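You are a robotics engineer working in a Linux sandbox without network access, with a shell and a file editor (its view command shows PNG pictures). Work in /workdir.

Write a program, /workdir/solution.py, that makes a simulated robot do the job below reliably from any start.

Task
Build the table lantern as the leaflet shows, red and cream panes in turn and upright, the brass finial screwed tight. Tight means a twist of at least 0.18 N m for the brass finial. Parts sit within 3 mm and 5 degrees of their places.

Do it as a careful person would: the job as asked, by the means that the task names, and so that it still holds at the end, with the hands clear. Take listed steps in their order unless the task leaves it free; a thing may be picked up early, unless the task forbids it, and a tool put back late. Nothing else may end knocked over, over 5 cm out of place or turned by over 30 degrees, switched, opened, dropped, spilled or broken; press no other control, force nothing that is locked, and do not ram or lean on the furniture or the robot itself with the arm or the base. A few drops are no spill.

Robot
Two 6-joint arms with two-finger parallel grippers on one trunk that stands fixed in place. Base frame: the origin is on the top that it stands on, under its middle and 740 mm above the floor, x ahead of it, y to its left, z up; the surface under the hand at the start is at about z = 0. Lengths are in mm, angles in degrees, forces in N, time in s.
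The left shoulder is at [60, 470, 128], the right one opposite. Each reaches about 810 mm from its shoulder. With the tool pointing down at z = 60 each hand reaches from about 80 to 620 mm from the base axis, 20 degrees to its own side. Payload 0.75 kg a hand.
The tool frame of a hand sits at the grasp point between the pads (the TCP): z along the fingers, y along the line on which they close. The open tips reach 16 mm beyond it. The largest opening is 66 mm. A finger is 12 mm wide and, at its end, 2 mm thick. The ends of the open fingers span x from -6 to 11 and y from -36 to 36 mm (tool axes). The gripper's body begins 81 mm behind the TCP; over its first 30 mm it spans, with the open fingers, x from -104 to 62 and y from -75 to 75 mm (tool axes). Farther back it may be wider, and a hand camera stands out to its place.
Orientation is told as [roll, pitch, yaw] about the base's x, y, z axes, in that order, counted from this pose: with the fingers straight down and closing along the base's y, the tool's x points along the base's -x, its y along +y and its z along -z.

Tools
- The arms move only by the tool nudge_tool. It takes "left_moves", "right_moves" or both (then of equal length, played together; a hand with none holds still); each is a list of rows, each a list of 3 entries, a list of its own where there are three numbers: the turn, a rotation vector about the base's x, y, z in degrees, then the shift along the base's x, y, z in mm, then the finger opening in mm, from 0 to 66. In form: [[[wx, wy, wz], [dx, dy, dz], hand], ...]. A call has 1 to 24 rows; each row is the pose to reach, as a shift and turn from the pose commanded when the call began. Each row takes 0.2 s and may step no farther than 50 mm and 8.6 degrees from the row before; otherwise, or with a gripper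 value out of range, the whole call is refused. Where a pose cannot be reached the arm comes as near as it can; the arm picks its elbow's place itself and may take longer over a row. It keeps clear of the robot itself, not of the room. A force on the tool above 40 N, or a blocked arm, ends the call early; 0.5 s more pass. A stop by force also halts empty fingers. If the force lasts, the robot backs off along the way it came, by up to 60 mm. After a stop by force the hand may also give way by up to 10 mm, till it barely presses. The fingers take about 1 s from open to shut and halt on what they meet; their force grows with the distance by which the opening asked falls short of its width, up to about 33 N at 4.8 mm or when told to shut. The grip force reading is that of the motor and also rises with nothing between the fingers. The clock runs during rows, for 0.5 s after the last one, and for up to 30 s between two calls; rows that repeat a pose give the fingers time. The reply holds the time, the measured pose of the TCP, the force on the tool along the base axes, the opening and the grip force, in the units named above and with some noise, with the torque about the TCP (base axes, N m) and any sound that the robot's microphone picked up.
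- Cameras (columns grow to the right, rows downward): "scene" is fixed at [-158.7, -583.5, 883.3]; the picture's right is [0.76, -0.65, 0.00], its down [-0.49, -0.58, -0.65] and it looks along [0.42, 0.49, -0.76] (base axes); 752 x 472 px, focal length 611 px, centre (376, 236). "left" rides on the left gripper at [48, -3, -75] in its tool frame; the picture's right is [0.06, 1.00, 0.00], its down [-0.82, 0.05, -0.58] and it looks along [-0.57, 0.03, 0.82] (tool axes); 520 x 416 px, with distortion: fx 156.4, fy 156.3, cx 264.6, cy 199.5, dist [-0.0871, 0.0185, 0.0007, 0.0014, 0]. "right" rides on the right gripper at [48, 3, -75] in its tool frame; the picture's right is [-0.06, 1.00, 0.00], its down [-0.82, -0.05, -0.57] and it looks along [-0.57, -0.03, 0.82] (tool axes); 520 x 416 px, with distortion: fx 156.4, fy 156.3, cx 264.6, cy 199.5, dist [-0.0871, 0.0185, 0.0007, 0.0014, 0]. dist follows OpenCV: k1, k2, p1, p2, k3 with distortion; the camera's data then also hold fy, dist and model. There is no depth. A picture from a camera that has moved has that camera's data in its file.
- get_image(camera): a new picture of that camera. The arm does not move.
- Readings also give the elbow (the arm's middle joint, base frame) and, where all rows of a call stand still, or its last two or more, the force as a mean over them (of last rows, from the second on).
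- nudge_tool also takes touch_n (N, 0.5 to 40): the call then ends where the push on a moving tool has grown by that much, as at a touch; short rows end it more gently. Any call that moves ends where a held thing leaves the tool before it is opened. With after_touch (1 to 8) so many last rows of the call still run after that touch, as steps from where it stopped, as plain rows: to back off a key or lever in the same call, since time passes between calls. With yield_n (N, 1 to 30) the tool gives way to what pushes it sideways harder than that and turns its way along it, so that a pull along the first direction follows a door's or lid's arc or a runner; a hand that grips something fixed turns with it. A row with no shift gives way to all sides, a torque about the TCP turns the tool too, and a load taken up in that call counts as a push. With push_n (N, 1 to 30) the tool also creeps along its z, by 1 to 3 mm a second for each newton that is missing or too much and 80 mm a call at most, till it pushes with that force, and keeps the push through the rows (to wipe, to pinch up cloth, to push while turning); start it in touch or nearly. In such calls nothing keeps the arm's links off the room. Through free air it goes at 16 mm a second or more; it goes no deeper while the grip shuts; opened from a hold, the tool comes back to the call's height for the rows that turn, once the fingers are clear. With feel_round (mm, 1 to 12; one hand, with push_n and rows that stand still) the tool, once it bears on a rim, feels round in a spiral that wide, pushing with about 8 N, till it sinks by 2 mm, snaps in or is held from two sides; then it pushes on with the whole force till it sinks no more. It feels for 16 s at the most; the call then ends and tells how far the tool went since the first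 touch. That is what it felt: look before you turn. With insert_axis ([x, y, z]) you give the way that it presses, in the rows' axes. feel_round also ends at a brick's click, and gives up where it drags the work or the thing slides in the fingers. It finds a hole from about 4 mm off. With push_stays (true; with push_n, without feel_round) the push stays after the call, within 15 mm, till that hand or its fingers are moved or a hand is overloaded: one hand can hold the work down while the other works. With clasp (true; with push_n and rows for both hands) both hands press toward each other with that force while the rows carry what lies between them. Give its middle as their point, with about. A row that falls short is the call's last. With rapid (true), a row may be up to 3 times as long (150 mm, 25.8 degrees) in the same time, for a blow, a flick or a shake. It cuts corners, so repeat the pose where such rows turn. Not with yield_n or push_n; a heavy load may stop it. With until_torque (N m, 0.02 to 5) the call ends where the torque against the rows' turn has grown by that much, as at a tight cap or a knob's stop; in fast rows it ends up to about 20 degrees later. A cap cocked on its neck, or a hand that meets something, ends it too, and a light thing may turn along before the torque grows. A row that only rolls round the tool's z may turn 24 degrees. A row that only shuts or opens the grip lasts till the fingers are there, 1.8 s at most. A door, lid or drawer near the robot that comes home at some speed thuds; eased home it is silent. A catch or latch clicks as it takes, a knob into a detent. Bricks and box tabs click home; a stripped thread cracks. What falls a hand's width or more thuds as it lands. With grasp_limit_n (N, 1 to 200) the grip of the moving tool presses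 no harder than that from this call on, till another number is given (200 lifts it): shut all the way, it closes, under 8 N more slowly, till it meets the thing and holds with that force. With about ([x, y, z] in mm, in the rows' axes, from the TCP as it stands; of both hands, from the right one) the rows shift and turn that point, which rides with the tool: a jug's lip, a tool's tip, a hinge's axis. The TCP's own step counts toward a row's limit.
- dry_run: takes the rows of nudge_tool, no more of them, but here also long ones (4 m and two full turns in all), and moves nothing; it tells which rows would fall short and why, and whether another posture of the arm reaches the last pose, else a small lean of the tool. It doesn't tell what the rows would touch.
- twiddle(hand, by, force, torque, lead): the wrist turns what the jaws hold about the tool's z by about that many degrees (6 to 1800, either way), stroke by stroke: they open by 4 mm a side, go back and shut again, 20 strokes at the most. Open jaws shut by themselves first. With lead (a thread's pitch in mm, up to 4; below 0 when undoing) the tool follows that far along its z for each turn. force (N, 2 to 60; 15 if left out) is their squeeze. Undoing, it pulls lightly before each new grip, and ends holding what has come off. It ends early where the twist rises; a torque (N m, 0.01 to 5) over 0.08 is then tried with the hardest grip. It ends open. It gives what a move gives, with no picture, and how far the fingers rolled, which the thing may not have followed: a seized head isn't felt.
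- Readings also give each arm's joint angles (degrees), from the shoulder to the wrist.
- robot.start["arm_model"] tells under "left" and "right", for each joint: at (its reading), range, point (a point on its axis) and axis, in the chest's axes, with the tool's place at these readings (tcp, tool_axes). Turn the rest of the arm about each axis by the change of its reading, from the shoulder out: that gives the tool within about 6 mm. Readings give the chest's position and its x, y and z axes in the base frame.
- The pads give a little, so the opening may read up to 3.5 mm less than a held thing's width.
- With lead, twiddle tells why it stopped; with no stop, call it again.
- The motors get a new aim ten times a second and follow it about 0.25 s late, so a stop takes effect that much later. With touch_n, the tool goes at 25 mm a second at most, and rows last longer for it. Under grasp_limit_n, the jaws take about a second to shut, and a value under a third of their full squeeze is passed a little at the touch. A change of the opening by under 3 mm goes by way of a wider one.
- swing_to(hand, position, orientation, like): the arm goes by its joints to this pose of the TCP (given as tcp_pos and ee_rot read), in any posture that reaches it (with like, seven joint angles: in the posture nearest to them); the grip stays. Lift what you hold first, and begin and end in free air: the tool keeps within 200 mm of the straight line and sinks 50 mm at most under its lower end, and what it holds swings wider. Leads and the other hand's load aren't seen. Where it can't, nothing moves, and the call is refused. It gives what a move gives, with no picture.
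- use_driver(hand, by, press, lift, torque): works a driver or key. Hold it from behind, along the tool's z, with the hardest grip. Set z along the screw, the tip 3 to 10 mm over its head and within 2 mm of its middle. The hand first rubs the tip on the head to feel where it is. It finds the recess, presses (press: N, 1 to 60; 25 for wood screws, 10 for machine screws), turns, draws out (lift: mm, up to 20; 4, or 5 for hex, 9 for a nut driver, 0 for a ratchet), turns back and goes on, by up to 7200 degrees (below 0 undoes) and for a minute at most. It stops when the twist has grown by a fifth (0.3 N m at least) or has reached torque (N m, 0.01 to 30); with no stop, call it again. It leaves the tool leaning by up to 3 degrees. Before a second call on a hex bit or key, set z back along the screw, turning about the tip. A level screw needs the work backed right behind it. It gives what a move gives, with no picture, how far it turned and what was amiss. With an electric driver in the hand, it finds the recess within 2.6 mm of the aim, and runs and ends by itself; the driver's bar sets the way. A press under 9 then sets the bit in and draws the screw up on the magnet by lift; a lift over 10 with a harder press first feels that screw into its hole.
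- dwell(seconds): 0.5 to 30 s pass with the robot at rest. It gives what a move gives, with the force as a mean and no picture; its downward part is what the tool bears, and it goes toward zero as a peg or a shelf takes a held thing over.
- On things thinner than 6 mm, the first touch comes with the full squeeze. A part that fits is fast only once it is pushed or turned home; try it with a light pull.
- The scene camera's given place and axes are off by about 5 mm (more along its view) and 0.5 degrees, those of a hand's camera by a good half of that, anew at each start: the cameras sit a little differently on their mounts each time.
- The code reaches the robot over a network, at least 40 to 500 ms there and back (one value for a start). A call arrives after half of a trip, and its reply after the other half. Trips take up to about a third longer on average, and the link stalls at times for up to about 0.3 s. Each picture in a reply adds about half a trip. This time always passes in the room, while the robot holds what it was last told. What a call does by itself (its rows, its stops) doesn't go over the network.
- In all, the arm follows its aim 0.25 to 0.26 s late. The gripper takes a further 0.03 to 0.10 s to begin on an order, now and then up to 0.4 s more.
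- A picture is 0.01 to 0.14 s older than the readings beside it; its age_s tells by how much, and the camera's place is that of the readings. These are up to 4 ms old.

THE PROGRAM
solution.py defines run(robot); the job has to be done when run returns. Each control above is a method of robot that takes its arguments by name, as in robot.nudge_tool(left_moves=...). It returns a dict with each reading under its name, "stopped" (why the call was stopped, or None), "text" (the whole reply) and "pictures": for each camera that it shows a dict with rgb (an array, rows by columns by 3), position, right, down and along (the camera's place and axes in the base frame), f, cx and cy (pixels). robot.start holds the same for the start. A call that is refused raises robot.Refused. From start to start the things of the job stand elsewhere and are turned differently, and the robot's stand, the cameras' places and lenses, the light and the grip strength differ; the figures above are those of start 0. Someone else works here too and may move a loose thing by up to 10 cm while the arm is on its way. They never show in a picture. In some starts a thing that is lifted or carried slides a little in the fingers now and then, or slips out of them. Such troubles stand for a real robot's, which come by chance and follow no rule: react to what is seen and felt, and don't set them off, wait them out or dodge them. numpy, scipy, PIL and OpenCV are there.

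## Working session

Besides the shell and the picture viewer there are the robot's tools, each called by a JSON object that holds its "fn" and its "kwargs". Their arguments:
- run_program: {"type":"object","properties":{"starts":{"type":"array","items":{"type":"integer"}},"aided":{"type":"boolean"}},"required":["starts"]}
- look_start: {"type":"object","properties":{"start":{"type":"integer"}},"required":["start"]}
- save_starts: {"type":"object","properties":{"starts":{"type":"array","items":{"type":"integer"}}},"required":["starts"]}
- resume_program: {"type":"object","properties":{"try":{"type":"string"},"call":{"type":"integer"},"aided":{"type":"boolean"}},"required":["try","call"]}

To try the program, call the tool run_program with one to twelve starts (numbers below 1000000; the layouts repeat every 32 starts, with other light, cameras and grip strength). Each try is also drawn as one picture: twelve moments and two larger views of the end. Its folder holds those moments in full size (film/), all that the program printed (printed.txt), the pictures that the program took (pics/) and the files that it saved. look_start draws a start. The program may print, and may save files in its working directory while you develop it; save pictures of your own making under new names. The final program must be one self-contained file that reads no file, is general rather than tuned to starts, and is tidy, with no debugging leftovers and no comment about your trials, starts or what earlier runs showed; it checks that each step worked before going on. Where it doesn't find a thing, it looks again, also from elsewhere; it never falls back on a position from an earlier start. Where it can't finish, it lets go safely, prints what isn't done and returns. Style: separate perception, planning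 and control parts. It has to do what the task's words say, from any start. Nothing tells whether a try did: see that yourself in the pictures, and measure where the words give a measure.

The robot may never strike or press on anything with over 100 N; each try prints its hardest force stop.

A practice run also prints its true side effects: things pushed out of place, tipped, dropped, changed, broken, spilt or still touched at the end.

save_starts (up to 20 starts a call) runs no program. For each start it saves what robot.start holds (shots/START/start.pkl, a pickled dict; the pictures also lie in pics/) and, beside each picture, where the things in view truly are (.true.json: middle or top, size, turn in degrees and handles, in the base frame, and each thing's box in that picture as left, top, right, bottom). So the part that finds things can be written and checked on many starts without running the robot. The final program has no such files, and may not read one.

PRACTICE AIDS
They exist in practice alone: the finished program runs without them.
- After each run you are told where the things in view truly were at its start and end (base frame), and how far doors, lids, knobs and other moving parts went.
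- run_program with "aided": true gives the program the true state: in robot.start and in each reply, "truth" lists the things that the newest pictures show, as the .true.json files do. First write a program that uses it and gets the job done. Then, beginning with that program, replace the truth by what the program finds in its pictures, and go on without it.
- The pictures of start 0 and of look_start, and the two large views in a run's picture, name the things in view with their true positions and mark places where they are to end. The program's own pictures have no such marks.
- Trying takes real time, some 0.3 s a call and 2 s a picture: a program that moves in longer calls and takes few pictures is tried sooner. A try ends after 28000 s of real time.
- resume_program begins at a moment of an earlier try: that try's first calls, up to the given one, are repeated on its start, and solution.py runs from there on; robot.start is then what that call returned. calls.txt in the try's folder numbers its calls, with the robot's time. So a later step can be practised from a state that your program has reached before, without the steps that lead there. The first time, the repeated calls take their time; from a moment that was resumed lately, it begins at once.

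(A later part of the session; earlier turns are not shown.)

```bash
cd /workdir; cat src/45_bench.py src/48_find.py src/60_arm.py
```

```text
# ======================================================================================
# Perception: keeping track of the things
# ======================================================================================

STANDING_SPREAD = np.array([0.3, 0.3, 3, 4, 4, 0.8])
MEMBER_SPREAD = np.array([1, 1, 1, 1, 1, 0.6])
HELD_SPREAD = np.array([0.5, 1.2, 1.0, 1.0, 0.4, 1.2])
SLIPPED_SPREAD = np.array([0.02, 3, 0.02, 2, 0.02, 3])
HAND_SPREAD = np.array([0.1, 0.2, 0.1, 2.5, 0.8, 2.5])
PLAIN = 0.3  # The least quality of a fit that counts as seeing the thing.


def spin_free(kind, spread):
    """The spread, without a turn about the axis for a round thing."""
    return spread * (1, 1, 0.01 if kind.period == ROUND else 1, 1, 1, 1)


def slips(view, thing, limit):
    """The likeliest frames for the spot where a thing was gripped, if it has slid or swung by up to limit."""
    pad, back = thing.holder.frame @ level(thing.kind.pad), inverse(view.pose)
    group, steps = [(thing.kind.shape, inverse(pad) @ thing.frame)], range(-limit, limit + 1, 3)
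    frames = [pad @ pose(slide * Z, swing * Y) for slide in steps for swing in steps]
    frames.sort(key=lambda frame: -best_shift(edge_maps(view), Edges(view, placed(group, back @ frame)), 0)[1])
    return frames[:3]


class Bench:
    """All the things of the job, and where they were last seen."""

    def __init__(self, shoulders):
        self.things = []
        self.leaflet = None
        self.fixtures = [(Shape().drum(55, 0, 55).drum(38, 0, 100), np.eye(4)),
                         (Shape().drum(25, 0, 600), pose(60 * Z, -15 * Y)),
                         *((Shape().drum(105, 0, 20), level(shoulder * (1, 1, 0))) for shoulder in shoulders)]

    def all(self, kind):
        return [thing for thing in self.things if thing.kind is kind]

    def one(self, kind):
        return next(iter(self.all(kind)), None)

    def held_by(self, holder):
        return [thing for thing in self.things if thing.holder is holder]

    def loose(self):
        return self.held_by(None)

    def bodies(self, *without):
        return [(thing.kind.shape, thing.frame) for thing in self.things if thing not in without]

    def obstacles(self, *without):
        """The bodies, the robot's mast and pedestals, and the leaflet."""
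        leaflet = [] if self.leaflet is None else [(LEAFLET, pose(self.leaflet, 15 * Y))]
        return [*self.bodies(*without), *self.fixtures, *leaflet]

    def gaps(self, points, thing):
        """The distances on the table from many points to the nearest obstacle other than a thing."""
        without = [other for other in self.things if other is thing or other.holder]
        return functools.reduce(np.minimum, (shape.gaps(frame, points) for shape, frame in self.obstacles(*without)))

    def group(self, thing):
        """A thing and all that sits in it, as (shape, seat) pairs."""
        return [(thing.kind.shape, np.eye(4))] + [(member.kind.shape, member.seat) for member in self.held_by(thing)]

    def track(self, view, thing, span=8):
        """Follows a thing that stands on the table or sits in another from where it was; tells if it is seen."""
        root = thing.holder or thing
        members = self.held_by(root)
        spread = spin_free(root.kind, STANDING_SPREAD)
        fit = seek(view, self.group(root), [upright(root.frame)], spread, span, self.bodies(root, *members))
        dbg('track', root.kind.name, fit.quality, len(fit.support), step_between(root.frame, fit.frame)); keep(view, fit)  #DBG
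        if fit.quality < PLAIN or fit.extent < 25:
            return False
        root.seat = fit.frame
        if not members:
            return True
        spread = STANDING_SPREAD / (2, 2, 8, 8, 8, 2) if thing is root else spin_free(thing.kind, MEMBER_SPREAD)
        fit = fit_group(view, [(thing.kind.shape, np.eye(4))], thing.frame, spread, self.bodies(thing), (3, 2, 1.5))
        dbg('  own', thing.kind.name, fit.quality, len(fit.support), fit.x); keep(view, fit)  #DBG
        if fit.quality >= PLAIN:
            thing.seat = fit.frame if thing is root else inverse(root.frame) @ fit.frame
        return thing is root or fit.quality >= PLAIN

    def track_held(self, view, thing):
        """Measures how a thing sits in the fingers, with the camera of the hand that holds it.

        Of a slim thing, that camera sees too little to tell how it has swung or slid.
        """
        pad = thing.holder.frame @ level(thing.kind.pad)
        trials = [(0, pad, HELD_SPREAD / 4)]
        if thing.kind in SLIM:
            trials = [(0, pad, HELD_SPREAD / (3, 99, 3, 99, 3, 99))]
        else:
            trials += [(0.03, pad, HELD_SPREAD), *((0.12, frame, HELD_SPREAD) for frame in slips(view, thing, 12))]
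        self._refit_held(view, thing, trials)

    def track_side(self, view, thing):
        """Measures how a thing sits in the fingers, with the camera of the other hand."""
        tool = thing.holder.frame
        fit = seek(view, [(fingers_shape(thing.holder.width), np.eye(4))], [tool], HAND_SPREAD, 0)
        dbg('fingers', fit.quality, fit.x); keep(view, fit)  #DBG
        if fit.quality >= PLAIN:
            view.pose = tool @ inverse(fit.frame) @ view.pose
        self._refit_held(view, thing, [(0, frame, SLIPPED_SPREAD) for frame in slips(view, thing, 24)])

    def _refit_held(self, view, thing, trials):
        """Takes the best fit of some trials, each a handicap, a frame for the pad and a spread."""
        seat = level(-np.array(thing.kind.pad)) @ thing.seat
        fits = [(fit_group(view, [(thing.kind.shape, seat)], frame, spread, self.bodies(thing), (3, 2, 1.5)), handicap)
                for handicap, frame, spread in trials]
        fit = max(fits, key=lambda entry: entry[0].total - 0.2 * entry[0].extent - entry[1] * fits[0][0].extent)[0]
        dbg('held', thing.kind.name, np.array([f.quality for f, _ in fits]), len(fit.support), step_between(np.eye(4), seat @ inverse(thing.frame) @ fit.frame)); keep(view, fit)  #DBG
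        if fit.quality >= PLAIN:
            thing.seat = inverse(thing.holder.frame) @ fit.frame @ seat

    def has_stayed(self, thing, before, after):
        """Tells from two views of the fixed camera that a dark thing still covers the same part of the table."""
        points = np.vstack([carry(frame, shape.skin) for shape, frame in placed(self.group(thing), thing.frame)])
        for shape, frame in self.bodies(thing, *self.held_by(thing)):
            points = points[~shape.hides(carry(inverse(frame), after.pose[:3, 3]), carry(inverse(frame), points))]
        if len(points) < 20:
            return True
        pixels = after.project(carry(inverse(after.pose), points))[None]
        old, new = (view.colours(pixels).mean(2) / view.smooth.mean() for view in (before, after))
        dbg('STAYED', np.mean(new > 1.8 * old + 0.1), len(points))  #DBG
        return np.mean(new > 1.8 * old + 0.1) < 0.1
# ======================================================================================
# Perception: finding things anywhere on the table
# ======================================================================================

# At what height each kind shows best from above, and its tint: weights of lightness, redness and yellowness.
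LOOKS = {BASE: (16, (0, 4, -3)), ROOF: (16, (0, -4, 0)), CROWN: (16, (0, 8, -4)), PANE_RACK: (16, (0, 2, 5)),
         POST_RACK: (16, (0, 2, 5)), FINIAL: (16, (0, 0, 1.6)), SHADE: (66, (-0.3, 0, 3)), CANDLE: (38, (2.5, 0, 5))}
SURVEY_SPREAD = np.array([0.5, 0.5, 5, 8, 8, 1.5])
ROUGH_SPREAD = np.array([4, 4, 5, 15, 15, 10])
FOUND = 0.38  # The least mean quality, over several views, that counts as finding a thing.


class TopView:
    """The table from above, put together from views; it is sharp for whatever is at a chosen height."""

    CELL = 3.0

    def __init__(self, views):
        self.views, self.layers = views, {}
        axes = np.arange(-170, 720, self.CELL), np.arange(-600, 690, self.CELL), [0]
        self.grid = np.stack(np.meshgrid(*axes), -1)[:, :, 0].astype(np.float32)

    def tints(self, height):
        """Lightness, redness and yellowness against the table, dark where no view reaches."""
        if height not in self.layers:
            total, weights = 0, 1e-4
            for view in self.views:
                rays = self.grid + height * Z - view.pose[:3, 3]
                pixels, distance = view.project(rays @ view.pose[:3, :3]), norm(rays, axis=2)
                margin = np.minimum(cv2.distanceTransform(view.clear.astype(np.uint8), cv2.DIST_L2, 3) / 25, 1)
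                weight = (view.colours(pixels, margin) * rays[..., 2] ** 2 * view.focal[0] / distance ** 3) ** 2
                colours = view.colours(pixels)
                near = colours[weight > 0.1 * weight.max()][::7]
                table = np.median(near[near.sum(1) >= np.median(near.sum(1))], 0)
                total, weights = total + colours / table * weight[..., None], weights + weight[..., None]
            mixing = [[1 / 3, 1, 0], [1 / 3, -1, 1], [1 / 3, 0, -1]]
            self.layers[height] = (np.log(total / weights + 0.03) @ mixing).astype(np.float32)
        return self.layers[height]

    def _ring_mean(self, image, inner, outer):
        steps = np.arange(-(outer // self.CELL), outer // self.CELL + 1) * self.CELL
        distance = np.hypot(*np.meshgrid(steps, steps))
        kernel = (distance >= inner) & (distance <= outer)
        return cv2.filter2D(image, -1, kernel / kernel.sum())

    def spots(self, kind, free, count):
        """The places among the free cells where a patch of the kind's size and tint stands out most."""
        height, tint = LOOKS[kind]
        image = np.clip(self.tints(height) @ tint, -2 if tint[0] > 0 else 0, 1)
        around, square = (self._ring_mean(image ** n, kind.radius + 3, kind.radius + 13) for n in (1, 2))
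        score = self._ring_mean(image, 0, 0.85 * kind.radius) - around - np.sqrt(np.abs(square - around ** 2)) / 2
        on_table = self._ring_mean(self.tints(height)[..., 0], kind.radius + 3, kind.radius + 23) > -0.9
        score[~(free & on_table)] = -1
        for _ in range(count):
            best = np.unravel_index(score.argmax(), score.shape)
            if score[best] > 0.08:
                yield float(score[best]), self.grid[best].astype(float)
            score[norm(self.grid - self.grid[best], axis=2) < max(0.8 * kind.radius, 25)] = -1

    def leaflet(self):
        """The middle of the leaflet's foot: the nearest long straight edge across the far side of the table."""
        steps = norm(cv2.Sobel(self.tints(3), -1, 1, 0, scale=0.25) * (1, 3, 3), axis=2)
        edge = cv2.blur(cv2.dilate(np.clip(steps / 0.1 - 0.5, 0, 1), np.ones((1, 3))), (1, int(420 / self.CELL)))
        edge *= (self.grid[..., 0] > 400) * (1 - self.grid[..., 0] / 1000)
        dbg('leaflet', edge.max())  #DBG
        return self.grid[np.unravel_index(edge.argmax(), edge.shape)].astype(float)


def best_views(views, group, frame, screens, count=3):
    """The views that show most of a group, and from nearest."""
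    def worth(view):
        back = inverse(view.pose)
        ray = view.pose[:3, 3] - frame[:3, 3]
        return len(Edges(view, placed(group, back @ frame), placed(screens, back))) * ray[2] / norm(ray) ** 2

    return sorted(views, key=worth, reverse=True)[:count]


def examine(views, kind, group, point, screens, rough):
    """Tries a group, turned any way, near a point; gives its mean quality over the best views, and its frame."""
    views = best_views(views, group, level(point), screens)
    spread, span = (ROUGH_SPREAD, 25) if rough else (SURVEY_SPREAD, 4 + int(kind.radius / 10))
    guesses = [level(point, yaw) for yaw in np.arange(0, 1 if kind.period == ROUND else kind.period, 7.5)]
    fits = [seek(view, group, guesses, spin_free(kind, spread), span, screens) for view in views]
    frame = upright(max(fits, key=lambda fit: fit.total).frame)
    agreeing = [fit.quality for fit in fits if norm((fit.frame - frame)[:2, 3]) < (60 if rough else 14)
                and abs(wrap(yaw_of(fit.frame) - yaw_of(frame), kind.period)) < 15]
    dbg('  examine', kind.name, point[:2], np.array([fit.quality for fit in fits]), len(agreeing), frame[:2, 3], yaw_of(frame))  #DBG
    return sum(sorted(agreeing)[-2:]) / 2, frame


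def find(top, bench, thing, rough=False):
    """Where a thing, with all that sits in it, stands on the table; None if the views don't show it."""
    members = bench.held_by(thing)
    free = bench.gaps(top.grid, thing) > 0.5 * thing.kind.radius
    group, screens = bench.group(thing), [*bench.bodies(thing, *members), *bench.fixtures]
    found = []
    for score, point in top.spots(thing.kind, free, 16 if thing.kind in SMALL else 5):
        if not found or score > 0.6 * found[0][1]:
            quality, frame = examine(top.views, thing.kind, group, point, screens, rough)
            dbg('  spot', score, quality)  #DBG
            if quality > FOUND:
                found.append((quality + score / 4, score, frame))
    return max(found, key=lambda entry: entry[0])[2] if found else None


def pane_redness(views, bench, pane):
    """How red the faces of a pane look, over all the views that show them."""
    window = np.array([(x, 0, z) for x in range(-18, 19, 6) for z in range(26, 85, 6)])
    seen = []
    for view in views:
        eye = carry(inverse(pane.frame), view.pose[:3, 3]) - 60 * Z
        if abs(unit(eye)[1]) > 0.2 and norm(eye) < 520:
            points = carry(pane.frame, window + 2.6 * np.sign(eye[1]) * Y)
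            pixels = view.project(carry(inverse(view.pose), points))
            shown = view.shows(pixels)
            for shape, frame in bench.bodies(pane):
                shown &= ~shape.hides(carry(inverse(frame), view.pose[:3, 3]), carry(inverse(frame), points))
            colours = view.colours(pixels[None])[0, shown] + 4
            seen += list(np.log(colours[:, 0] / colours[:, 1]))
    return float(np.median(seen)) if len(seen) > 10 else None


def tell_colours(views, bench, panes):
    """Marks three of the panes as red and three as cream; tells if the views make that plain."""
    redness = [pane_redness(views, bench, pane) for pane in panes]
    dbg('redness', np.array(redness, float))  #DBG
    if None in redness or np.diff(sorted(redness))[2] < 0.2:
        return False
    for pane, value in zip(panes, redness):
        pane.colour = PANE_COLOURS[int(value < np.median(redness))]
    return True
# ======================================================================================
# Control: one arm
# ======================================================================================

class Halted(Trouble):
    """A move has ended early."""


class Arm:
    """Moves a hand to true poses. The joints are soft: each command allows for their sag and their friction."""

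    SHOULDER = 1
    SOFTNESS = np.array([0.04, 0.038, 0.018, 0.05, 0.05, 0.0])  # Degrees for 1 N on a lever of 1 mm a degree.
    UNBORNE_WEIGHT = 4.2  # What the motors leave of the arm's own weight, in N at the gripper.
    FRICTION = np.array([0.14, 0.13, 0.12, 0.14, 0.24, 0.18])  # How far a joint trails, in degrees, without sag.
    CREEP = np.array([0.27, 0.03, 0.17, 0.31, 0.33, 0.25])  # The share of a smaller drive that a joint creeps by.

    def __init__(self, robot, hand):
        self.robot, self.hand = robot, hand
        self.chain = Chain(robot.start, hand)
        self.side = 1 if hand == "left" else -1
        self._read(robot.start)
        self.aim, self.aim_known, self.opening, self.cargo = self.reading, False, WIDE_OPEN, None
        view = View(robot.start["pictures"][hand])
        self.rigging, self.rigging_steps = inverse(self.reading) @ view.pose, []
        self.calibration = Calibration(self.chain, view, self.rigging, self.width)

    @property
    def tool(self):
        return self.calibration.tool(self.joints)

    frame = tool

    @property
    def pivot(self):
        """The point of the tool that is steered: the foot of what it carries, or else the grasp point."""
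        return self.cargo.seat[:3, 3] if self.cargo else np.zeros(3)

    @property
    def twist(self):
        """The torque against a clockwise turn of the tool, in N m."""
        return -float(self.reading[:3, 2] @ self.reply[self.hand + "_ft_torque"])

    def _read(self, reply):
        roll, pitch, yaw = reply[self.hand + "_ee_rot"]
        turned = pose(turn=pitch * Y) @ pose(turn=roll * X) @ FINGERS_DOWN
        self.reading = level(reply[self.hand + "_tcp_pos"], yaw) @ turned
        self.joints = self.chain.solve(self.reading)
        self.width, self.reply = reply[self.hand + "_width"], reply

    def _check(self, reply, aim):
        self._read(reply)
        self.aim = aim
        if reply["stopped"] or "out of reach" in reply["text"]:
            self.aim, self.aim_known = self.chain.forward(self._balance(self.joints)[0]), False
            raise Halted(f"the {self.hand} arm stopped short: {reply['stopped'] or 'out of reach'}")

    def reset_aim(self):
        """Rows count from the commanded pose, which no reading tells; a short swing in free air sets it."""
        aim = raised(self.reading, 10)
        reply = self.robot.swing_to(hand=self.hand, position=aim[:3, 3].tolist(),
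                                    orientation=self.reply[self.hand + "_ee_rot"],
                                    like=self.reply[self.hand + "_joint angles"])
        self._check(reply, aim)
        self.aim_known = True

    def look(self):
        view = View(self.robot.get_image(camera=self.hand)["pictures"][self.hand])
        self.rigging_steps.append(step_between(self.rigging, inverse(self.reading) @ view.pose))
        self.joints = self.chain.solve(view.pose @ inverse(nudged(self.rigging, np.median(self.rigging_steps, 0))))
        self.calibration.mask_fingers(view, self.width)
        view.pose = self.calibration.camera(self.joints)
        note_view(view)  #DBG
        return view

    def _nudge(self, steps, **options):
        rows = [[step[:3].tolist(), step[3:].tolist(), float(self.opening)] for step in steps]
        self._check(self.robot.nudge_tool(**{self.hand + "_moves": rows}, **options), nudged(self.aim, steps[-1]))

    def _send(self, commands):
        """Plays joint commands as rows."""
        poses = [self.aim]
        for command in commands:
            start, step = poses[-1], step_between(poses[-1], self.chain.forward(command))
            count = int(max(norm(step[:3]) / 8.4, norm(step[3:]) / 48)) + 1
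            poses += [nudged(start, step * (k + 1) / count) for k in range(count)]
        for chunk in np.array_split(poses[1:], (len(poses) + 19) // 21):
            self._nudge([step_between(self.aim, target) for target in chunk])

    def _balance(self, joints):
        """The command under which the joints rest at these angles, and how much more it takes to move them."""
        sag = -self.UNBORNE_WEIGHT * self.SOFTNESS * self.chain.slopes(joints, -100 * Z)[5]
        load = self.cargo.kind.weight if self.cargo else 0
        burden = -load * self.SOFTNESS * self.chain.slopes(joints, 20 * Z)[5] if load else 0
        return joints - sag - burden, self.FRICTION + 0.76 * np.abs(sag + 0.2 * burden)

    def _route(self, targets, pace):
        """Joint angles row by row, with the tool going straight from pose to pose and slowing at each."""
        route, here = [self.joints], self.tool
        for index, target in enumerate(within_reach(self, target) for target in targets):
            length = way_length(self, here, target)
            if length < 1.5 and index + 1 < len(targets):
                continue
            rows = int(length / pace) + 1
            shares = np.arange(1, rows + 1) / rows
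            if length / rows > 5:
                shares = np.r_[shares[:-1], 1 - np.array([0.45, 0.15, 0]) / rows]
            route += [self.calibration.joints(tool) for tool in way(self, here, target, shares)]
            here = target
        return route

    def move(self, *targets, pace=30.0):
        """Goes through the poses, at pace mm a row."""
        route = self._route(targets, pace)
        lead, commands = np.zeros(6), []
        for before, joints in zip(route, route[1:]):
            lead = np.clip(lead + (joints - before) / 0.15, -1, 1)
            rest, friction = self._balance(joints)
            commands.append(rest + lead * friction)
        self._send([*commands, commands[-1], commands[-1], rest])

    def _inch(self, step):
        """Turns the joints by a small step; the smallest are crept, with a drive below the friction."""
        rest, friction = self._balance(self.joints)
        drive = np.sign(step) * np.minimum(np.abs(step) / self.CREEP, np.abs(step) + friction)
        self._send([rest + share * drive for share in (0.7, 1, 1, 1, 1)] + [rest + step])

    def settle(self, target, tolerance, hover=0.0):
        """Brings the pivot to its place, or so far above it that the shoulder alone can dip it there."""
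        goal = self.calibration.joints(target)
        slopes = self.chain.slopes(goal, self.pivot)
        rise = slopes[5, self.SHOULDER]
        goal[self.SHOULDER] += hover / rise
        across = slopes - np.outer(slopes[:, self.SHOULDER] / rise, slopes[5])
        for _ in range(7):
            step = goal - self.joints
            error, height = across @ step, slopes[5] @ step
            dbg('  settle', error[:5], height)  #DBG
            if norm(error[:3]) < 0.3 + tolerance / 2 and norm(error[3:]) < 3:
                if norm(error[3:]) < tolerance and abs(height) < 1.3:
                    return
                step[:5] = np.linalg.solve(across.T @ across + np.eye(6), across.T @ error)[:5]
                step[self.SHOULDER] = (height - slopes[5] @ step) / rise * (abs(height) > 1.0)
            self._inch(step)

    def dip(self, depth, keep_pressing=False):
        """Lowers the pivot with the shoulder alone, while friction holds the other joints still."""
        rest, friction = self._balance(self.joints)
        step = -depth / self.chain.slopes(self.joints, self.pivot)[5, self.SHOULDER] * np.eye(6)[self.SHOULDER]
        commands = [rest + np.sign(step) * friction + share * step for share in (0.25, 0.5, 0.75, 1, 1, 1)]
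        self._send(commands[:4] if keep_pressing else [*commands, rest + step])

    def relax(self):
        """Stops pushing against whatever the hand touches."""
        self._send([self._balance(self.joints)[0]])

    def roll(self, angle, rows, **options):
        """Turns the tool about its own axis, clockwise as seen from the wrist."""
        turn = np.r_[angle * self.aim[:3, 2], 0, 0, 0]
        self._nudge([turn * (row + 1) / rows for row in range(rows)], **options)

    def room_to_roll(self):
        """How far the tool can roll clockwise, and (below zero) the other way."""
        return self.joints[5] - self.chain.limits[5] - (10, -10)

    def grip(self, opening):
        self.opening = opening
        self._nudge([np.zeros(6)])

    def holds(self, kind):
        return max(kind.grip_width - 6, 2) < self.width and "left the tool" not in self.reply["text"]
```

```bash
cd /workdir; cat src/50_plan.py src/30_fit.py src/35_calibration.py
```

```text
# ======================================================================================
# Planning
# ======================================================================================

class Trouble(Exception):
    """A step cannot be planned, or has not gone as planned."""


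class Lost(Exception):
    """A part is nowhere to be had, so the job cannot go on."""


TILTS = (0, 10, 20, 30, 40, -15, -30)
JOINT_MARGINS = np.array([(10, -10), (6, -6), (30, -8), (95, -95), (120, -4), (8, -8)])
TRAVEL_MARGIN = 14.0
UNWORKABLE = 100.0


class Room:
    """The solids that a hand has to keep clear of."""

    def __init__(self, bodies):
        self.solids = np.concatenate([shape.solids * (1, 1, 1, -1) @ inverse(frame) for shape, frame in bodies])

    def clearance(self, tool, skin, table=True):
        """The least gap, up to 30 mm, between the solids and points (x, y, z, room needed) of the tool."""
        points = np.c_[carry(tool, skin[:, :3]), np.ones(len(skin))]
        middle, half = (points.max(0) + points.min(0)) / 2, np.ptp(points, axis=0) / 2
        near = self.solids[(self.solids @ middle - np.abs(self.solids) @ half).max(1) < 40]
        gaps = (near @ points.T).max(1).min(0, initial=40)
        return min(float(((np.minimum(gaps, points[:, 2]) if table else gaps) - skin[:, 3]).min()), 30.0)


def strain(arm, tool):
    """What a pose costs the arm: more near full stretch and at the end of the wrist's roll."""
    joints = arm.calibration.joints(tool)
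    low, high = (arm.chain.limits + JOINT_MARGINS).T
    if (joints < low).any() or (joints > high).any():
        return UNWORKABLE
    return max(0.0, 55 - joints[2]) / 15 + (joints[5] / 150) ** 2


def within_reach(arm, tool):
    """The pose, with the fingers leaning outward as far as the arm needs them to."""
    axis = unit(np.cross(tool[:3, 3] - arm.chain.shoulder, Z))
    for lean in range(0, 62, 2):
        leaning = nudged(tool @ level(arm.pivot), np.r_[lean * axis, 0, 0, 0]) @ level(-arm.pivot)
        joints = arm.calibration.joints(leaning)
        if joints[2] > 27 and joints[4] < arm.chain.limits[4, 1] - 2.5:
            return leaning
    raise Trouble(f"a place is beyond the {arm.hand} arm's reach")


def way(arm, start, end, shares):
    """Poses on the straight line between two, turning the way that the joints can go."""
    first, last = arm.calibration.joints(start), arm.calibration.joints(end)
    for share in shares:
        between = arm.calibration.tool(first + share * (last - first))
        between[:3, 3] += carry(start + share * (end - start) - between, arm.pivot)
        yield within_reach(arm, between)


def way_length(arm, start, end):
    turn = np.abs(arm.calibration.joints(end) - arm.calibration.joints(start)).max()
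    return max(norm(end[:3, 3] - start[:3, 3]), 4 * turn)


def plan_route(arm, goal, skin, room):
    """Poses that lead up, across and down to the goal: as low as is clear, and straight across if possible."""
    start = arm.tool
    hub = arm.chain.shoulder * (1, 0.55, 0) + 200 * X
    roll = (arm.joints[5] + arm.calibration.joints(within_reach(arm, goal))[5]) / 2
    detour = pointing(hub, heading(hub - arm.chain.shoulder) + roll)
    (low, high), routes = sorted((start[2, 3], goal[2, 3])), []
    for corners in ([start, goal], [start, detour, goal]):
        for height in np.r_[high, np.arange(high + 15, 286, 15), np.arange(high - 20, low, -20)]:
            try:
                across = [within_reach(arm, raised(corner, height - corner[2, 3])) for corner in corners]
                gap = min(room.clearance(tool, skin) for a, b in zip(across, across[1:])
                          for tool in way(arm, a, b, np.linspace(0, 1, 2 + int(way_length(arm, a, b) / 20))))
            except Trouble:
                continue
            if gap >= TRAVEL_MARGIN:
                return [*across, goal]
            routes.append((gap, [*across, goal]))
    gap, route = max(routes, key=lambda entry: entry[0], default=(-np.inf, None))
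    if gap < min(0, room.clearance(start, skin), room.clearance(goal, skin)):
        raise Trouble(f"the {arm.hand} hand has no clear way")
    return route


@functools.cache
def grasps(kind):
    """The ways to hold a thing, as (cost, tool pose in its frame)."""
    yaws = {BASE: (0, 20, 40), CROWN: (0, 20, 40), ROOF: (0, 12, -12)}.get(kind, (0,))
    return [((tilt / 20) ** 2 + (tilt < 0), pointing(kind.grip_height * Z, yaw, tilt) @ level(-np.array(kind.pad)))
            for tilt in TILTS for yaw in yaws]


class Access:
    """For each arm and grasp, the cheapest of the turns that leave a thing at this frame looking the same."""

    def __init__(self, arms, bench, thing, frame):
        kind, room = thing.kind, Room(bench.obstacles(thing))
        skin = hand_skin(kind.opening)
        skin = skin[skin[:, 2] < kind.pad[2] - 8]
        turns = np.arange(0, 360, kind.period)
        costs = np.full((len(arms), len(grasps(kind)), len(turns)), UNWORKABLE)
        for a, g, t in np.ndindex(costs.shape):
            tool = frame @ level(yaw=turns[t]) @ grasps(kind)[g][1]
            cost = strain(arms[a], raised(tool, 20))
            if cost < UNWORKABLE:
                gap = room.clearance(tool, skin)
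                if gap > 0:
                    costs[a, g, t] = cost + 12 / (gap + 3) + grasps(kind)[g][0] / 2
        self.costs, self.turns = costs.min(2), turns[costs.argmin(2)]


@dataclass
class Transfer:
    """Which arm takes a thing, by what grasp, and how the thing is turned at its new place."""

    cost: float
    arm: object
    grasp: np.ndarray
    turn: np.ndarray


def plan_transfer(arms, kind, source, target, upright_only=False):
    """The best Transfer between two Accesses."""
    costs = (source.costs + target.costs)[:, :1 if upright_only else None]
    best = np.unravel_index(costs.argmin(), costs.shape)
    return Transfer(costs[best], arms[best[0]], level(yaw=source.turns[best]) @ grasps(kind)[best[1]][1],
                    level(yaw=target.turns[best] - source.turns[best]))


def plan_next(arms, bench, kind):
    """The next part of a kind, its seat and its Transfer, such that the rest of them can follow."""
    base, seats = bench.one(BASE), SEATS[kind]
    waiting = [thing for thing in bench.all(kind) if thing.holder is not base]
    fitted = [(thing, int(np.argmin([norm((seat - thing.seat)[:, 3]) for seat in seats])))
              for thing in bench.all(kind) if thing.holder is base]
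    free = sorted(set(range(len(seats))) - {index for _, index in fitted})
    sources = [Access(arms, bench, thing, thing.frame) for thing in waiting]
    targets = {index: Access(arms, bench, waiting[0], base.frame @ seats[index]) for index in free}
    transfers = {(thing, index): plan_transfer(arms, kind, source, targets[index], kind is FINIAL)
                 for thing, source in zip(waiting, sources) for index in free}

    def in_turn(pairs):
        return len({(PANE_COLOURS.index(thing.colour) + index) % 2 for thing, index in fitted + pairs}) == 1

    pairings = [list(zip(waiting, order)) for order in itertools.permutations(free)]
    pairs = min(filter(in_turn, pairings) if kind is PANE else pairings,
                key=lambda pairs: sum(transfers[pair].cost for pair in pairs))
    thing, index = min(pairs, key=lambda pair: transfers[pair].cost)
    return thing, seats[index], transfers[thing, index]


def reach_cost(chain, points, height, along=None):
    """A rough cost of working at many points. The tool may tilt outward, or only along a given direction."""
    offset, rise = (points - chain.shoulder)[..., :2], height - chain.shoulder[2]
    distance = norm(offset, axis=-1)
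    lever = distance if along is None else np.abs((offset * along[..., :2]).sum(-1))
    costs = []
    for stretch in (0, 0.5, 1):
        span = (chain.upper + chain.fore) * (0.925 + 0.05 * stretch)
        excess = (distance ** 2 + rise ** 2 + chain.hand ** 2 - span ** 2) / (2 * chain.hand)
        tilt = np.degrees(np.arctan2(lever, -rise) - np.arccos(np.clip(excess / np.hypot(lever, rise), -1, 1)))
        costs.append(stretch + np.where(excess < -rise, 0, np.where(tilt < 40, (tilt / 20) ** 2, 10)))
    return np.min(costs, 0)


def table_grid(step):
    return np.array([(x, y, 0.0) for x in range(40, 460, step) for y in range(-400, 401, step)])


def plan_site(arms, bench):
    """Where to stand the base so that the arms reach all its holes and slots with the parts that go there."""
    base, rest = bench.one(BASE), [thing for thing in bench.loose() if thing.kind is not BASE]
    points = table_grid(10)
    points = points[(norm(points, axis=1) > 185) & (points[:, 0] < base.frame[0, 3] + 30) & (abs(points[:, 1]) < 220)]
    sites = np.array([upright(base.frame)] + [level(point, yaw) for point in points for yaw in range(0, 60, 10)])
    centres = sites[:, :3, 3]

    def carrying(thing, seat, along=False):
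        frames, height = sites @ seat, thing.kind.grip_height + 30
        return np.min([np.maximum(
            reach_cost(arm.chain, thing.frame[:3, 3], height, thing.frame[:3, 0] if along else None),
            reach_cost(arm.chain, frames[:, :3, 3], seat[2, 3] + height, frames[:, :3, 0] if along else None))
            for arm in arms], 0)

    cost = 1.0 * (np.arange(len(sites)) > 0) + norm(centres - centres[0], axis=1) / 300
    cost += np.clip(215 - norm(centres, axis=1), 0, None) / 30
    cost += sum(carrying(bench.one(POST), seat) for seat in SEATS[POST]) / 2
    cost += sum(carrying(bench.one(kind), SEATS[kind][0]) for kind in (CROWN, ROOF))
    cost += 3 * np.min([reach_cost(arm.chain, centres, SEATS[FINIAL][0][2, 3] + 40) for arm in arms], 0)
    panes = [[[carrying(pane, seat, True) for seat in SEATS[PANE]] for pane in bench.all(PANE) if pane.colour == colour]
             for colour in PANE_COLOURS]
    cost += np.min([sum(np.min([sum(pane[slot] for pane, slot in zip(alike, slots))
                                for slots in itertools.permutations(range((first + index) % 2, 6, 2))], 0)
                        for index, alike in enumerate(panes)) for first in (0, 1)], 0)
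    for thing in rest:
        gaps = thing.kind.shape.gaps(thing.frame, centres) - BASE.radius
        if thing.kind in SMALL:
            cost += 1.5 * (gaps < SMALL[thing.kind])
        else:
            cost[1:] += UNWORKABLE * (gaps[1:] < 10) + np.clip(25 - gaps[1:], 0, None) / 30
    return sites[cost.argmin()]


def plan_spots(arms, bench, thing, site, count=6):
    """Free places on the table to stand a small thing on, well away from the lantern's site; the best first."""
    points = table_grid(20)
    gaps = np.min([bench.gaps(points, thing), norm(points, axis=1) - 110, norm(points - site[:3, 3], axis=1) - 150,
                   *(norm((points - arm.chain.shoulder)[:, :2], axis=1) - 170 for arm in arms)], 0)
    reach = np.array([reach_cost(arm.chain, points, 60) for arm in arms])
    fetch, deliver = (np.array([[reach_cost(arm.chain, frame[:3, 3], height)] for arm in arms])
                      for frame, height in ((thing.frame, 60), (site, SEATS[thing.kind][0][2, 3] + 40)))
    cost = np.maximum(reach, fetch).min(0) + 3 * np.maximum(reach, deliver).min(0)
    cost += 60 / np.clip(gaps - thing.kind.radius, 0.1, 70) + norm(points - thing.frame[:3, 3], axis=1) / 800
    spots = []
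    for index in np.argsort(cost):
        if gaps[index] > thing.kind.radius + 15 and all(norm(points[index] - spot[:3, 3]) > 50 for spot in spots):
            spots.append(level(points[index]))
            if len(spots) == count:
                break
    return spots
# ======================================================================================
# Perception: pictures and the fitting of models to their edges
# ======================================================================================

class View:
    """One picture, with its camera's lens and pose. 'clear' marks the pixels that the robot doesn't cover."""

    def __init__(self, picture):
        self.rgb = picture["rgb"]  #DBG
        self.smooth = cv2.GaussianBlur(np.asarray(picture["rgb"], np.float32), (0, 0), 0.6)
        self.focal = np.array([picture["f"], picture.get("fy", picture["f"])], float)
        self.centre = np.array([picture["cx"], picture["cy"]], float)
        self.dist = np.array(picture.get("dist", np.zeros(5)), float)
        u, _, vt = np.linalg.svd(np.column_stack([picture["right"], picture["down"], picture["along"]]))
        self.pose = level(picture["position"])
        self.pose[:3, :3] = u @ vt
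        self.clear = np.zeros(self.smooth.shape[:2], bool)
        self.clear[3:-3, 3:-3] = True

    def project(self, points):
        """Pixels of points given in the camera's frame."""
        depth = np.maximum(points[..., 2], 0.25 * np.hypot(points[..., 0], points[..., 1]) + 1e-6)
        x, y = points[..., 0] / depth, points[..., 1] / depth
        k1, k2, p1, p2, k3 = self.dist
        r2 = x * x + y * y
        gain = 1 + r2 * (k1 + r2 * (k2 + r2 * k3))
        u = x * gain + 2 * p1 * x * y + p2 * (r2 + 2 * x * x)
        v = y * gain + 2 * p2 * x * y + p1 * (r2 + 2 * y * y)
        return np.stack([u, v], -1) * self.focal + self.centre

    def rays(self, pixels):
        """Directions in the camera's frame through these pixels."""
        flat = ((np.asarray(pixels, float) - self.centre) / self.focal).reshape(-1, 1, 2)
        ideal = cv2.undistortPointsIter(flat, np.eye(3), self.dist, None, None, (cv2.TERM_CRITERIA_COUNT, 30, 0))
        return unit(np.c_[ideal[:, 0], np.ones(len(ideal))])

    def shows(self, pixels):
        rows = np.clip(np.rint(pixels[..., 1]), 0, self.clear.shape[0] - 1).astype(int)
        columns = np.clip(np.rint(pixels[..., 0]), 0, self.clear.shape[1] - 1).astype(int)
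        return self.clear[rows, columns]

    def colours(self, pixels, image=None):
        """The smoothed picture, or another image of its size, at a 2-d array of pixels."""
        return cv2.remap(self.smooth if image is None else image, pixels.astype(np.float32), None,
                         cv2.INTER_LINEAR, borderMode=cv2.BORDER_REPLICATE)


class Edges:
    """The visible edge samples of some (shape, pose in the camera's frame) pairs."""

    def __init__(self, view, bodies, screens=()):
        self.view = view
        rows, owners = [], []
        for index, (shape, frame) in enumerate(bodies):
            own = shape.samples(inverse(frame)[:3, 3])
            rows.append(np.c_[own[:, :3], carry(frame, own[:, :3]), own[:, 3:6] @ frame[:3, :3].T, own[:, 6]])
            owners.append(np.full(len(own), index))
        rows, owners = np.vstack(rows), np.concatenate(owners)
        pixels = view.project(rows[:, 3:6])
        keep = view.shows(pixels) & (rows[:, 5] > 5)
        for shape, frame in [*bodies, *screens]:
            back = inverse(frame)
            keep[keep] = ~shape.hides(back[:3, 3], carry(back, rows[keep, 3:6]))
        rows = rows[keep]
        self.kept, self.owners, self.pixels = keep, owners[keep], pixels[keep]
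        self.local, self.points, self.shades = rows[:, :3], rows[:, 3:6], rows[:, 9]
        stretches = (view.project(rows[:, 3:6] + 0.02 * rows[:, 6:9]) - self.pixels) / 0.02
        self.tangents, self.weights = unit(stretches), np.minimum(norm(stretches, axis=1) / 1.5, 1)
        self.normals = np.c_[-self.tangents[:, 1], self.tangents[:, 0]]

    def __len__(self):
        return len(self.pixels)

    def moved(self, bodies):
        """How far each sample goes along its normal when the bodies take these poses."""
        frames = np.array([frame for _, frame in bodies])[self.owners]
        points = np.einsum("nij,nj->ni", frames[:, :3, :3], self.local) + frames[:, :3, 3]
        return ((self.view.project(points) - self.pixels) * self.normals).sum(1)

    def search(self, reach):
        """For each sample, the distance to the likeliest edge along its normal and that edge's clarity (0 to 1)."""
        offsets = np.arange(-reach - 1.5, reach + 1.6, 0.5)
        track = self.pixels[:, None] + offsets[None, :, None] * self.normals[:, None]
        profile = sum(self.view.colours(track + k * self.tangents[:, None]) for k in (-1, 0, 1)) / 3
        change = profile[:, 2:] - profile[:, :-2]
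        size = norm(change, axis=2)
        contrast = size / (2.5 + 0.05 * profile[:, 1:-1].mean(2))
        contrast[change.sum(2) * self.shades[:, None] < 0] = 0
        before, middle, after = size[:, :-2], size[:, 1:-1], size[:, 2:]
        squared = contrast[:, 1:-1] ** 2
        clarity = np.where((middle >= before) & (middle > after) & (squared > 0.5), squared / (squared + 4), 0)
        offsets = offsets[2:-2]
        best = (clarity * np.exp(-(offsets / reach) ** 2)).argmax(1)
        at = np.arange(len(best)), best
        curve = np.minimum(before[at] - 2 * middle[at] + after[at], -1e-6)
        return offsets[best] + np.clip(0.25 * (before[at] - after[at]) / curve, -0.25, 0.25), clarity[at]


class Fit:
    """Fits place(x), a list of (shape, pose in the camera's frame), to the picture's edges.

    x is expected near zero, with the given spread (standard deviations, or a covariance).
    """

    def __init__(self, view, place, spread, start=None, screens=(), reaches=(5, 3, 2, 1.5)):
        spread = np.asarray(spread, float)
        prior = np.diag(spread ** -2.0) if spread.ndim == 1 else np.linalg.inv(spread)
        self.x = np.zeros(len(spread)) if start is None else np.array(start, float)
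        self.information = np.zeros_like(prior)
        for reach in reaches:
            edges = Edges(view, place(self.x), screens)
            if len(edges) < 6:
                break
            self._improve(edges, place, prior, reach)
        self.bodies = place(self.x)
        self.edges = Edges(view, self.bodies, screens)
        self.support = np.zeros(0)
        if len(self.edges):
            gap, clarity = self.edges.search(2)
            self.support = clarity * np.exp(-(gap / 1.2) ** 2)
        self.total, self.extent = float(self.support @ self.edges.weights), float(self.edges.weights.sum())
        self.quality = self.total / max(self.extent, 20)
        self.covariance = np.linalg.inv(self.information + prior)

    def _improve(self, edges, place, prior, reach):
        gap, clarity = edges.search(reach)
        slopes = np.column_stack([edges.moved(place(self.x + 0.02 * e)) / 0.02 for e in np.eye(len(self.x))])
        step = np.zeros(len(self.x))
        for scale in np.geomspace(reach, max(0.25 * reach, 0.6), 5):
            weight = edges.weights * clarity / (1 + ((gap - slopes @ step) / scale) ** 2) ** 1.5
            self.information = slopes.T @ (slopes * weight[:, None])
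            step = np.linalg.solve(self.information + prior, slopes.T @ (weight * gap) - prior @ self.x)
        self.x = self.x + step


@functools.lru_cache(maxsize=2)
def edge_maps(view):
    """Edge clarity for eight directions of the normal, spread out a little."""
    gx = cv2.Sobel(view.smooth, cv2.CV_32F, 1, 0, scale=0.125)
    gy = cv2.Sobel(view.smooth, cv2.CV_32F, 0, 1, scale=0.125)
    xx, yy, xy = (gx * gx).sum(2), (gy * gy).sum(2), (gx * gy).sum(2)
    squared = (xx + yy) / (2.5 + 0.05 * view.smooth.mean(2)) ** 2
    maps = []
    for angle in np.arange(8) * np.pi / 8:
        c, s = float(np.cos(angle)), float(np.sin(angle))
        share = (c * c * xx + 2 * c * s * xy + s * s * yy) / (xx + yy + 1e-6)
        maps.append(cv2.GaussianBlur(squared / (squared + 8) * (share * share) ** 2, (0, 0), 1.5) * view.clear)
    return np.array(maps)


def best_shift(maps, edges, span):
    """The shift in pixels, up to span, that lays most samples on edges of their direction, and the mean score."""
    if len(edges) < 6:
        return np.zeros(2), 0.0
    direction = np.rint(np.arctan2(edges.normals[:, 1], edges.normals[:, 0]) * 8 / np.pi).astype(int) % 8
    score = np.zeros((2 * span + 1, 2 * span + 1), np.float32)
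    for d, (u, v) in zip(direction, np.rint(edges.pixels).astype(int)):
        top, left = max(span - v, 0), max(span - u, 0)
        window = maps[d, v - span + top:v + span + 1, u - span + left:u + span + 1]
        score[top:top + window.shape[0], left:left + window.shape[1]] += window
    row, column = np.unravel_index(score.argmax(), score.shape)
    return np.array([column - span, row - span], float), float(score.max() / max(len(edges), 20))


def placed(group, frame):
    return [(shape, frame @ seat) for shape, seat in group]


def fit_group(view, group, frame, spread, screens=(), reaches=(5, 3, 2, 1.5), start=None):
    """The Fit of (shape, seat) pairs that move together about a frame, with that frame as it is found.

    Frames are in the base's axes here, and spread is about the frame's own.
    """
    back = inverse(view.pose)
    fit = Fit(view, lambda x: placed(group, back @ frame @ pose(x[3:], x[:3])), spread, start,
              placed(screens, back), reaches)
    fit.frame = frame @ pose(fit.x[3:], fit.x[:3])
    return fit


def seek(view, group, guesses, spread, span, screens=(), keep=3):
    """The best fit_group within span pixels of any of some rough frames."""
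    maps, back = edge_maps(view), inverse(view.pose)
    ranked = []
    for guess in guesses:
        edges = Edges(view, placed(group, back @ guess), placed(screens, back))
        shift, score = best_shift(maps, edges, span)
        if score > 0:
            middle = edges.points.mean(0)
            ray = view.pose[:3, :3] @ view.rays([view.project(middle) + shift])[0]
            before = view.pose[:3, :3] @ middle
            guess = level(ray * before[2] / min(ray[2], -0.1) - before) @ guess
        ranked.append((score, guess))
    ranked.sort(key=lambda entry: -entry[0])
    starts = [guesses[0]] + [guess for _, guess in ranked[:keep]]
    return max((fit_group(view, group, guess, spread, screens, (5, 4, 3, 2, 1.5)) for guess in starts),
               key=lambda fit: fit.quality)


# ======================================================================================
# Perception: where a hand and its camera truly are
# ======================================================================================

class Calibration:
    """Corrects one arm's readings. Its errors are six joint offsets and a small step at the tool."""

    SPREAD = np.array([0.8, 0.8, 0.8, 2, 2, 3.5, 0.25, 0.25, 0.25, 0.8, 0.6, 1.2])
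    MOUNT_SPREAD = np.array([0.3, 0.3, 0.3, 3, 3, 3])
    SIGHTING_NOISE = np.diag([0.12, 0.12, 0.12, 0.25, 0.25, 0.25]) ** 2

    def __init__(self, chain, view, rigging, width):
        self.chain, self.errors, self.sightings = chain, np.zeros(12), []
        fingers = fingers_shape(width)
        starts = np.c_[np.zeros((9, 3)), np.vstack([np.zeros(3), 3 * np.eye(3), -3 * np.eye(3), 7 * Z, -7 * Z])]
        fits = [Fit(view, lambda x: [(fingers, inverse(nudged(rigging, x)))], self.MOUNT_SPREAD, start,
                    reaches=(14, 10, 6, 3, 2)) for start in starts]
        self.mount = nudged(rigging, max(fits, key=lambda fit: fit.quality).x)

    def tool(self, joints, errors=None):
        errors = self.errors if errors is None else errors
        return self.chain.forward(joints + errors[:6]) @ pose(errors[9:], errors[6:9])

    def camera(self, joints):
        return self.tool(joints) @ self.mount

    def joints(self, tool):
        return self.chain.solve(tool @ inverse(pose(self.errors[9:], self.errors[6:9]))) - self.errors[:6]

    def mask_fingers(self, view, width):
        covered = np.zeros(view.clear.shape, np.uint8)
        for side in (1, -1):
            front, tip, back = view.project(carry(inverse(self.mount), finger_edges(width, side)[:3]))
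            knuckle = front[0] + 0.2 * (front[1] - front[0])
            border = view.centre[0] + side * 400
            corners = [front[0], *tip, *back, (back[1][0], 600), (border, 600), (border, knuckle[1]), knuckle]
            cv2.fillPoly(covered, [np.rint(corners).astype(np.int32)], 1)
        view.clear &= cv2.dilate(covered, np.ones((7, 7))) == 0

    def learn(self, joints, seen, covariance):
        """Takes in a sighting, in the camera's frame, of a thing that stands level on the table.

        Sightings are grouped; a new group begins where the thing has plainly been moved.
        """
        weight = np.linalg.inv(np.linalg.cholesky(covariance + self.SIGHTING_NOISE))
        last = [self.tool(group[-1][0]) @ group[-1][1] for group in self.sightings[-1:]]
        if not last or norm((self.camera(joints) @ seen - last[0])[:2, 3]) > 25:
            self.sightings.append([])
        self.sightings[-1].append((joints, self.mount @ seen, weight))
        for _ in range(2):
            information, pull = np.diag(self.SPREAD ** -2), -self.errors * self.SPREAD ** -2
            for group in self.sightings:
                slopes, gaps = self._equations(group)
                information, pull = information + slopes.T @ slopes, pull - slopes.T @ gaps
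            self.errors = self.errors + np.linalg.solve(information, pull)

    def _equations(self, group):
        """Linear equations for the errors, with the thing's own unknown place taken out."""
        frames = [self.tool(joints) @ seen for joints, seen, _ in group]
        place = level(frames[-1][:3, 3] * (1, 1, 0), yaw_of(frames[-1]))
        rows = []
        for frame, (joints, seen, weight) in zip(frames, group):
            slopes = [step_between(np.eye(4), inverse(frame) @ self.tool(joints, self.errors + 0.1 * e) @ seen) / 0.1
                      for e in np.eye(12)]
            gap = step_between(np.eye(4), inverse(place) @ frame)
            rows.append(weight @ np.column_stack([*slopes, gap, np.eye(6)[:, 2:5]]))
        rows, trust = np.array(rows), np.ones(len(rows))
        for _ in range(2):
            own, free = np.split((rows * trust[:, None, None]).reshape(-1, 16), [13], axis=1)
            own = own - free @ np.linalg.lstsq(free, own, rcond=None)[0]
            slopes, gaps = own[:, :12], own[:, 12]
            rest = gaps - slopes @ np.linalg.solve(slopes.T @ slopes + np.diag(self.SPREAD ** -2), slopes.T @ gaps)
            trust = (1 + (rest.reshape(-1, 6) ** 2).sum(1) / 15) ** -0.5
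        return slopes, gaps
```

```bash
cd /workdir; cat dev/ed.py dev/simplan.py dev/stats.py; cat dev/show.py | head -50
```

```text
def sub(f,a,b,n=1):
    f='/workdir/'+f if '/' in f else __import__('glob').glob(f'/workdir/src/{f}*')[0]
    t=open(f).read();assert t.count(a)>=1,(f,a);open(f,'w').write(t.replace(a,b) if n==0 else t.replace(a,b,n))
from lib import *
import lib
LAY=pickle.load(open('dev/lay.pkl','rb'));st=pickle.load(open('shots/0/start.pkl','rb'))
class R: start=st
out=[]
def d(*a):
    if a[0]=='ADD': out.append(f'{a[1][:2]}{a[4][0].upper()}{a[6]:.0f}'+(f'({a[5]:.0f})' if a[5]>5 else ''))
    if a[0]=='SHIFT': out.append(f'>{a[1][:2]}{a[3][0].upper()}{a[5]:.0f}{a[2].astype(int)}')
lib.dbg=d
def mv(s,*t,pace=30):
    r=np.array(s._route(t,pace));lo,hi=s.chain.limits.T
    if (r<lo).any() or (r>hi).any() or np.abs(np.diff(r,axis=0)).max()>20: out.append('LIMIT!')
    s.joints=r[-1];s.width=s.opening
Arm.move=mv;Arm.settle=lambda s,t,*a,**k:mv(s,t);Arm.dip=lambda s,d,p:mv(s,raised(s.tool,-d));lib.truth=lib.checkpoint=Bench.track=lambda *a:None;Arm.look=Arm.relax=lambda s:None;Arm.press=lambda s,f:None
def gr(s,o,force=200): s.opening=s.width=o
Arm.grip=gr;Hands._see=Hands._watch=lambda *a:None
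R.twiddle=lambda **k:(_ for _ in ()).throw(Trouble('ok'))
rng=np.random.default_rng(int(sys.argv[3]))
for s in range(int(sys.argv[1]),int(sys.argv[2])):
    t=time.time();j=Job(R);out.clear()
    while True:
        f=rng.uniform((-50,-330),(LAY[s]['base'][0]+230,540));j.bench.things=[];fill(j.bench,LAY[s],f)
        if min(o.kind.shape.gaps(o.frame,np.r_[f,0]) for o in j.bench.loose() if o.kind is not FINIAL)>28 and norm(f)>90 and min(norm(f-[60,y]) for y in(470,-470))>160: break
    try:
        j.set_out()
        for k in ORDER: j.add(k)
    except Trouble as e: out.append(str(e))
    print(s,f.astype(int),*out,f'{time.time()-t:.0f}s',flush=True)
import re,sys,glob,collections,numpy as np
np.set_printoptions(precision=2,suppress=True,linewidth=200)
S=collections.defaultdict(list)
for f in [f for p in sys.argv[1:] for f in glob.glob(f'/workdir/runs/{p}*/out.txt')]:
    L=open(f).read().split('\n')
    for i,l in enumerate(L):
        num=lambda s:[float(x) for x in re.findall(r'-?\d+\.?\d*',s)]
        m=re.match(r'#\d+ t\d+ SEATED (\D+) \[(.*?)\]',l)
        if m: v=num(m[2]);S['seated z '+m[1]].append(v[5]);S['seated tilt '+m[1]].append(np.hypot(*v[:2]));S['seated xy '+m[1]].append(np.hypot(*v[3:5]))
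        m=re.match(r'#\d+ t\d+ LEFT (\D+) \[',l)
        if m and ' own ' in L[i-1]: S['own '+m[1]].append(num(L[i-1].split(m[1])[1])[0])
        m=re.match(r'#\d+ t\d+ track (\D+) (\d.*)',l)
        if m: S['track '+m[1]].append(num(m[2])[0])
        m=re.match(r'#\d+ t\d+ TAP (\D+) \[.*\[(.*)\]',l)
        if m: S['tap z '+m[1]].append(num(m[2])[5])
        m=re.match(r'#\d+ t\d+ held (\D+) \[(.*?)\].*\[(.*)\]',l)
        if m and m[1] not in('post','pane'): S['held q '+m[1]].append(num(m[2])[0]);S['held move '+m[1]].append(np.abs(num(m[3])).max())
for k in sorted(S): print(f'{k:24}',len(S[k]),np.percentile(S[k],[0,5,50,95,100]))
"""show.py run n1 n2r n3f n4h: pictures with the fits made on them (r raw, f full, h first fit only)"""
from lib import *
run=sys.argv[1];R=Replay(run);F=[]
with open(R.d+'/fits.pkl','rb') as f:
    while True:
        try: F.append(pickle.load(f))
        except EOFError: break
ims=[];ns=[a for a in sys.argv[2:] if a[0]!='-'];size=int(next((a[2:] for a in sys.argv if a[:2]=='-s'),620))
for a in ns:
    n=int(a.rstrip('rfh'));p=next(iter(R.get(n)['pictures'].values()));v=View(p);fs=[f for f in F if f[0]==n][:1 if 'h' in a else None]
    P=np.vstack([f[1] for f in fs]+[np.zeros((0,2))]);S=np.concatenate([f[2] for f in fs]+[[]])
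    if 'r' in a and len(P): P=np.array([P.min(0),P.max(0)]);S=[0,0]
    im=draw(v,P,S,size,full='f' in a).copy();cv2.putText(im,a,(5,18),0,.6,(0,255,255),2);ims.append(im)
mont(ims,min(len(ims),1900//max(i.shape[1] for i in ims)),'/workdir/v/a.png')
```

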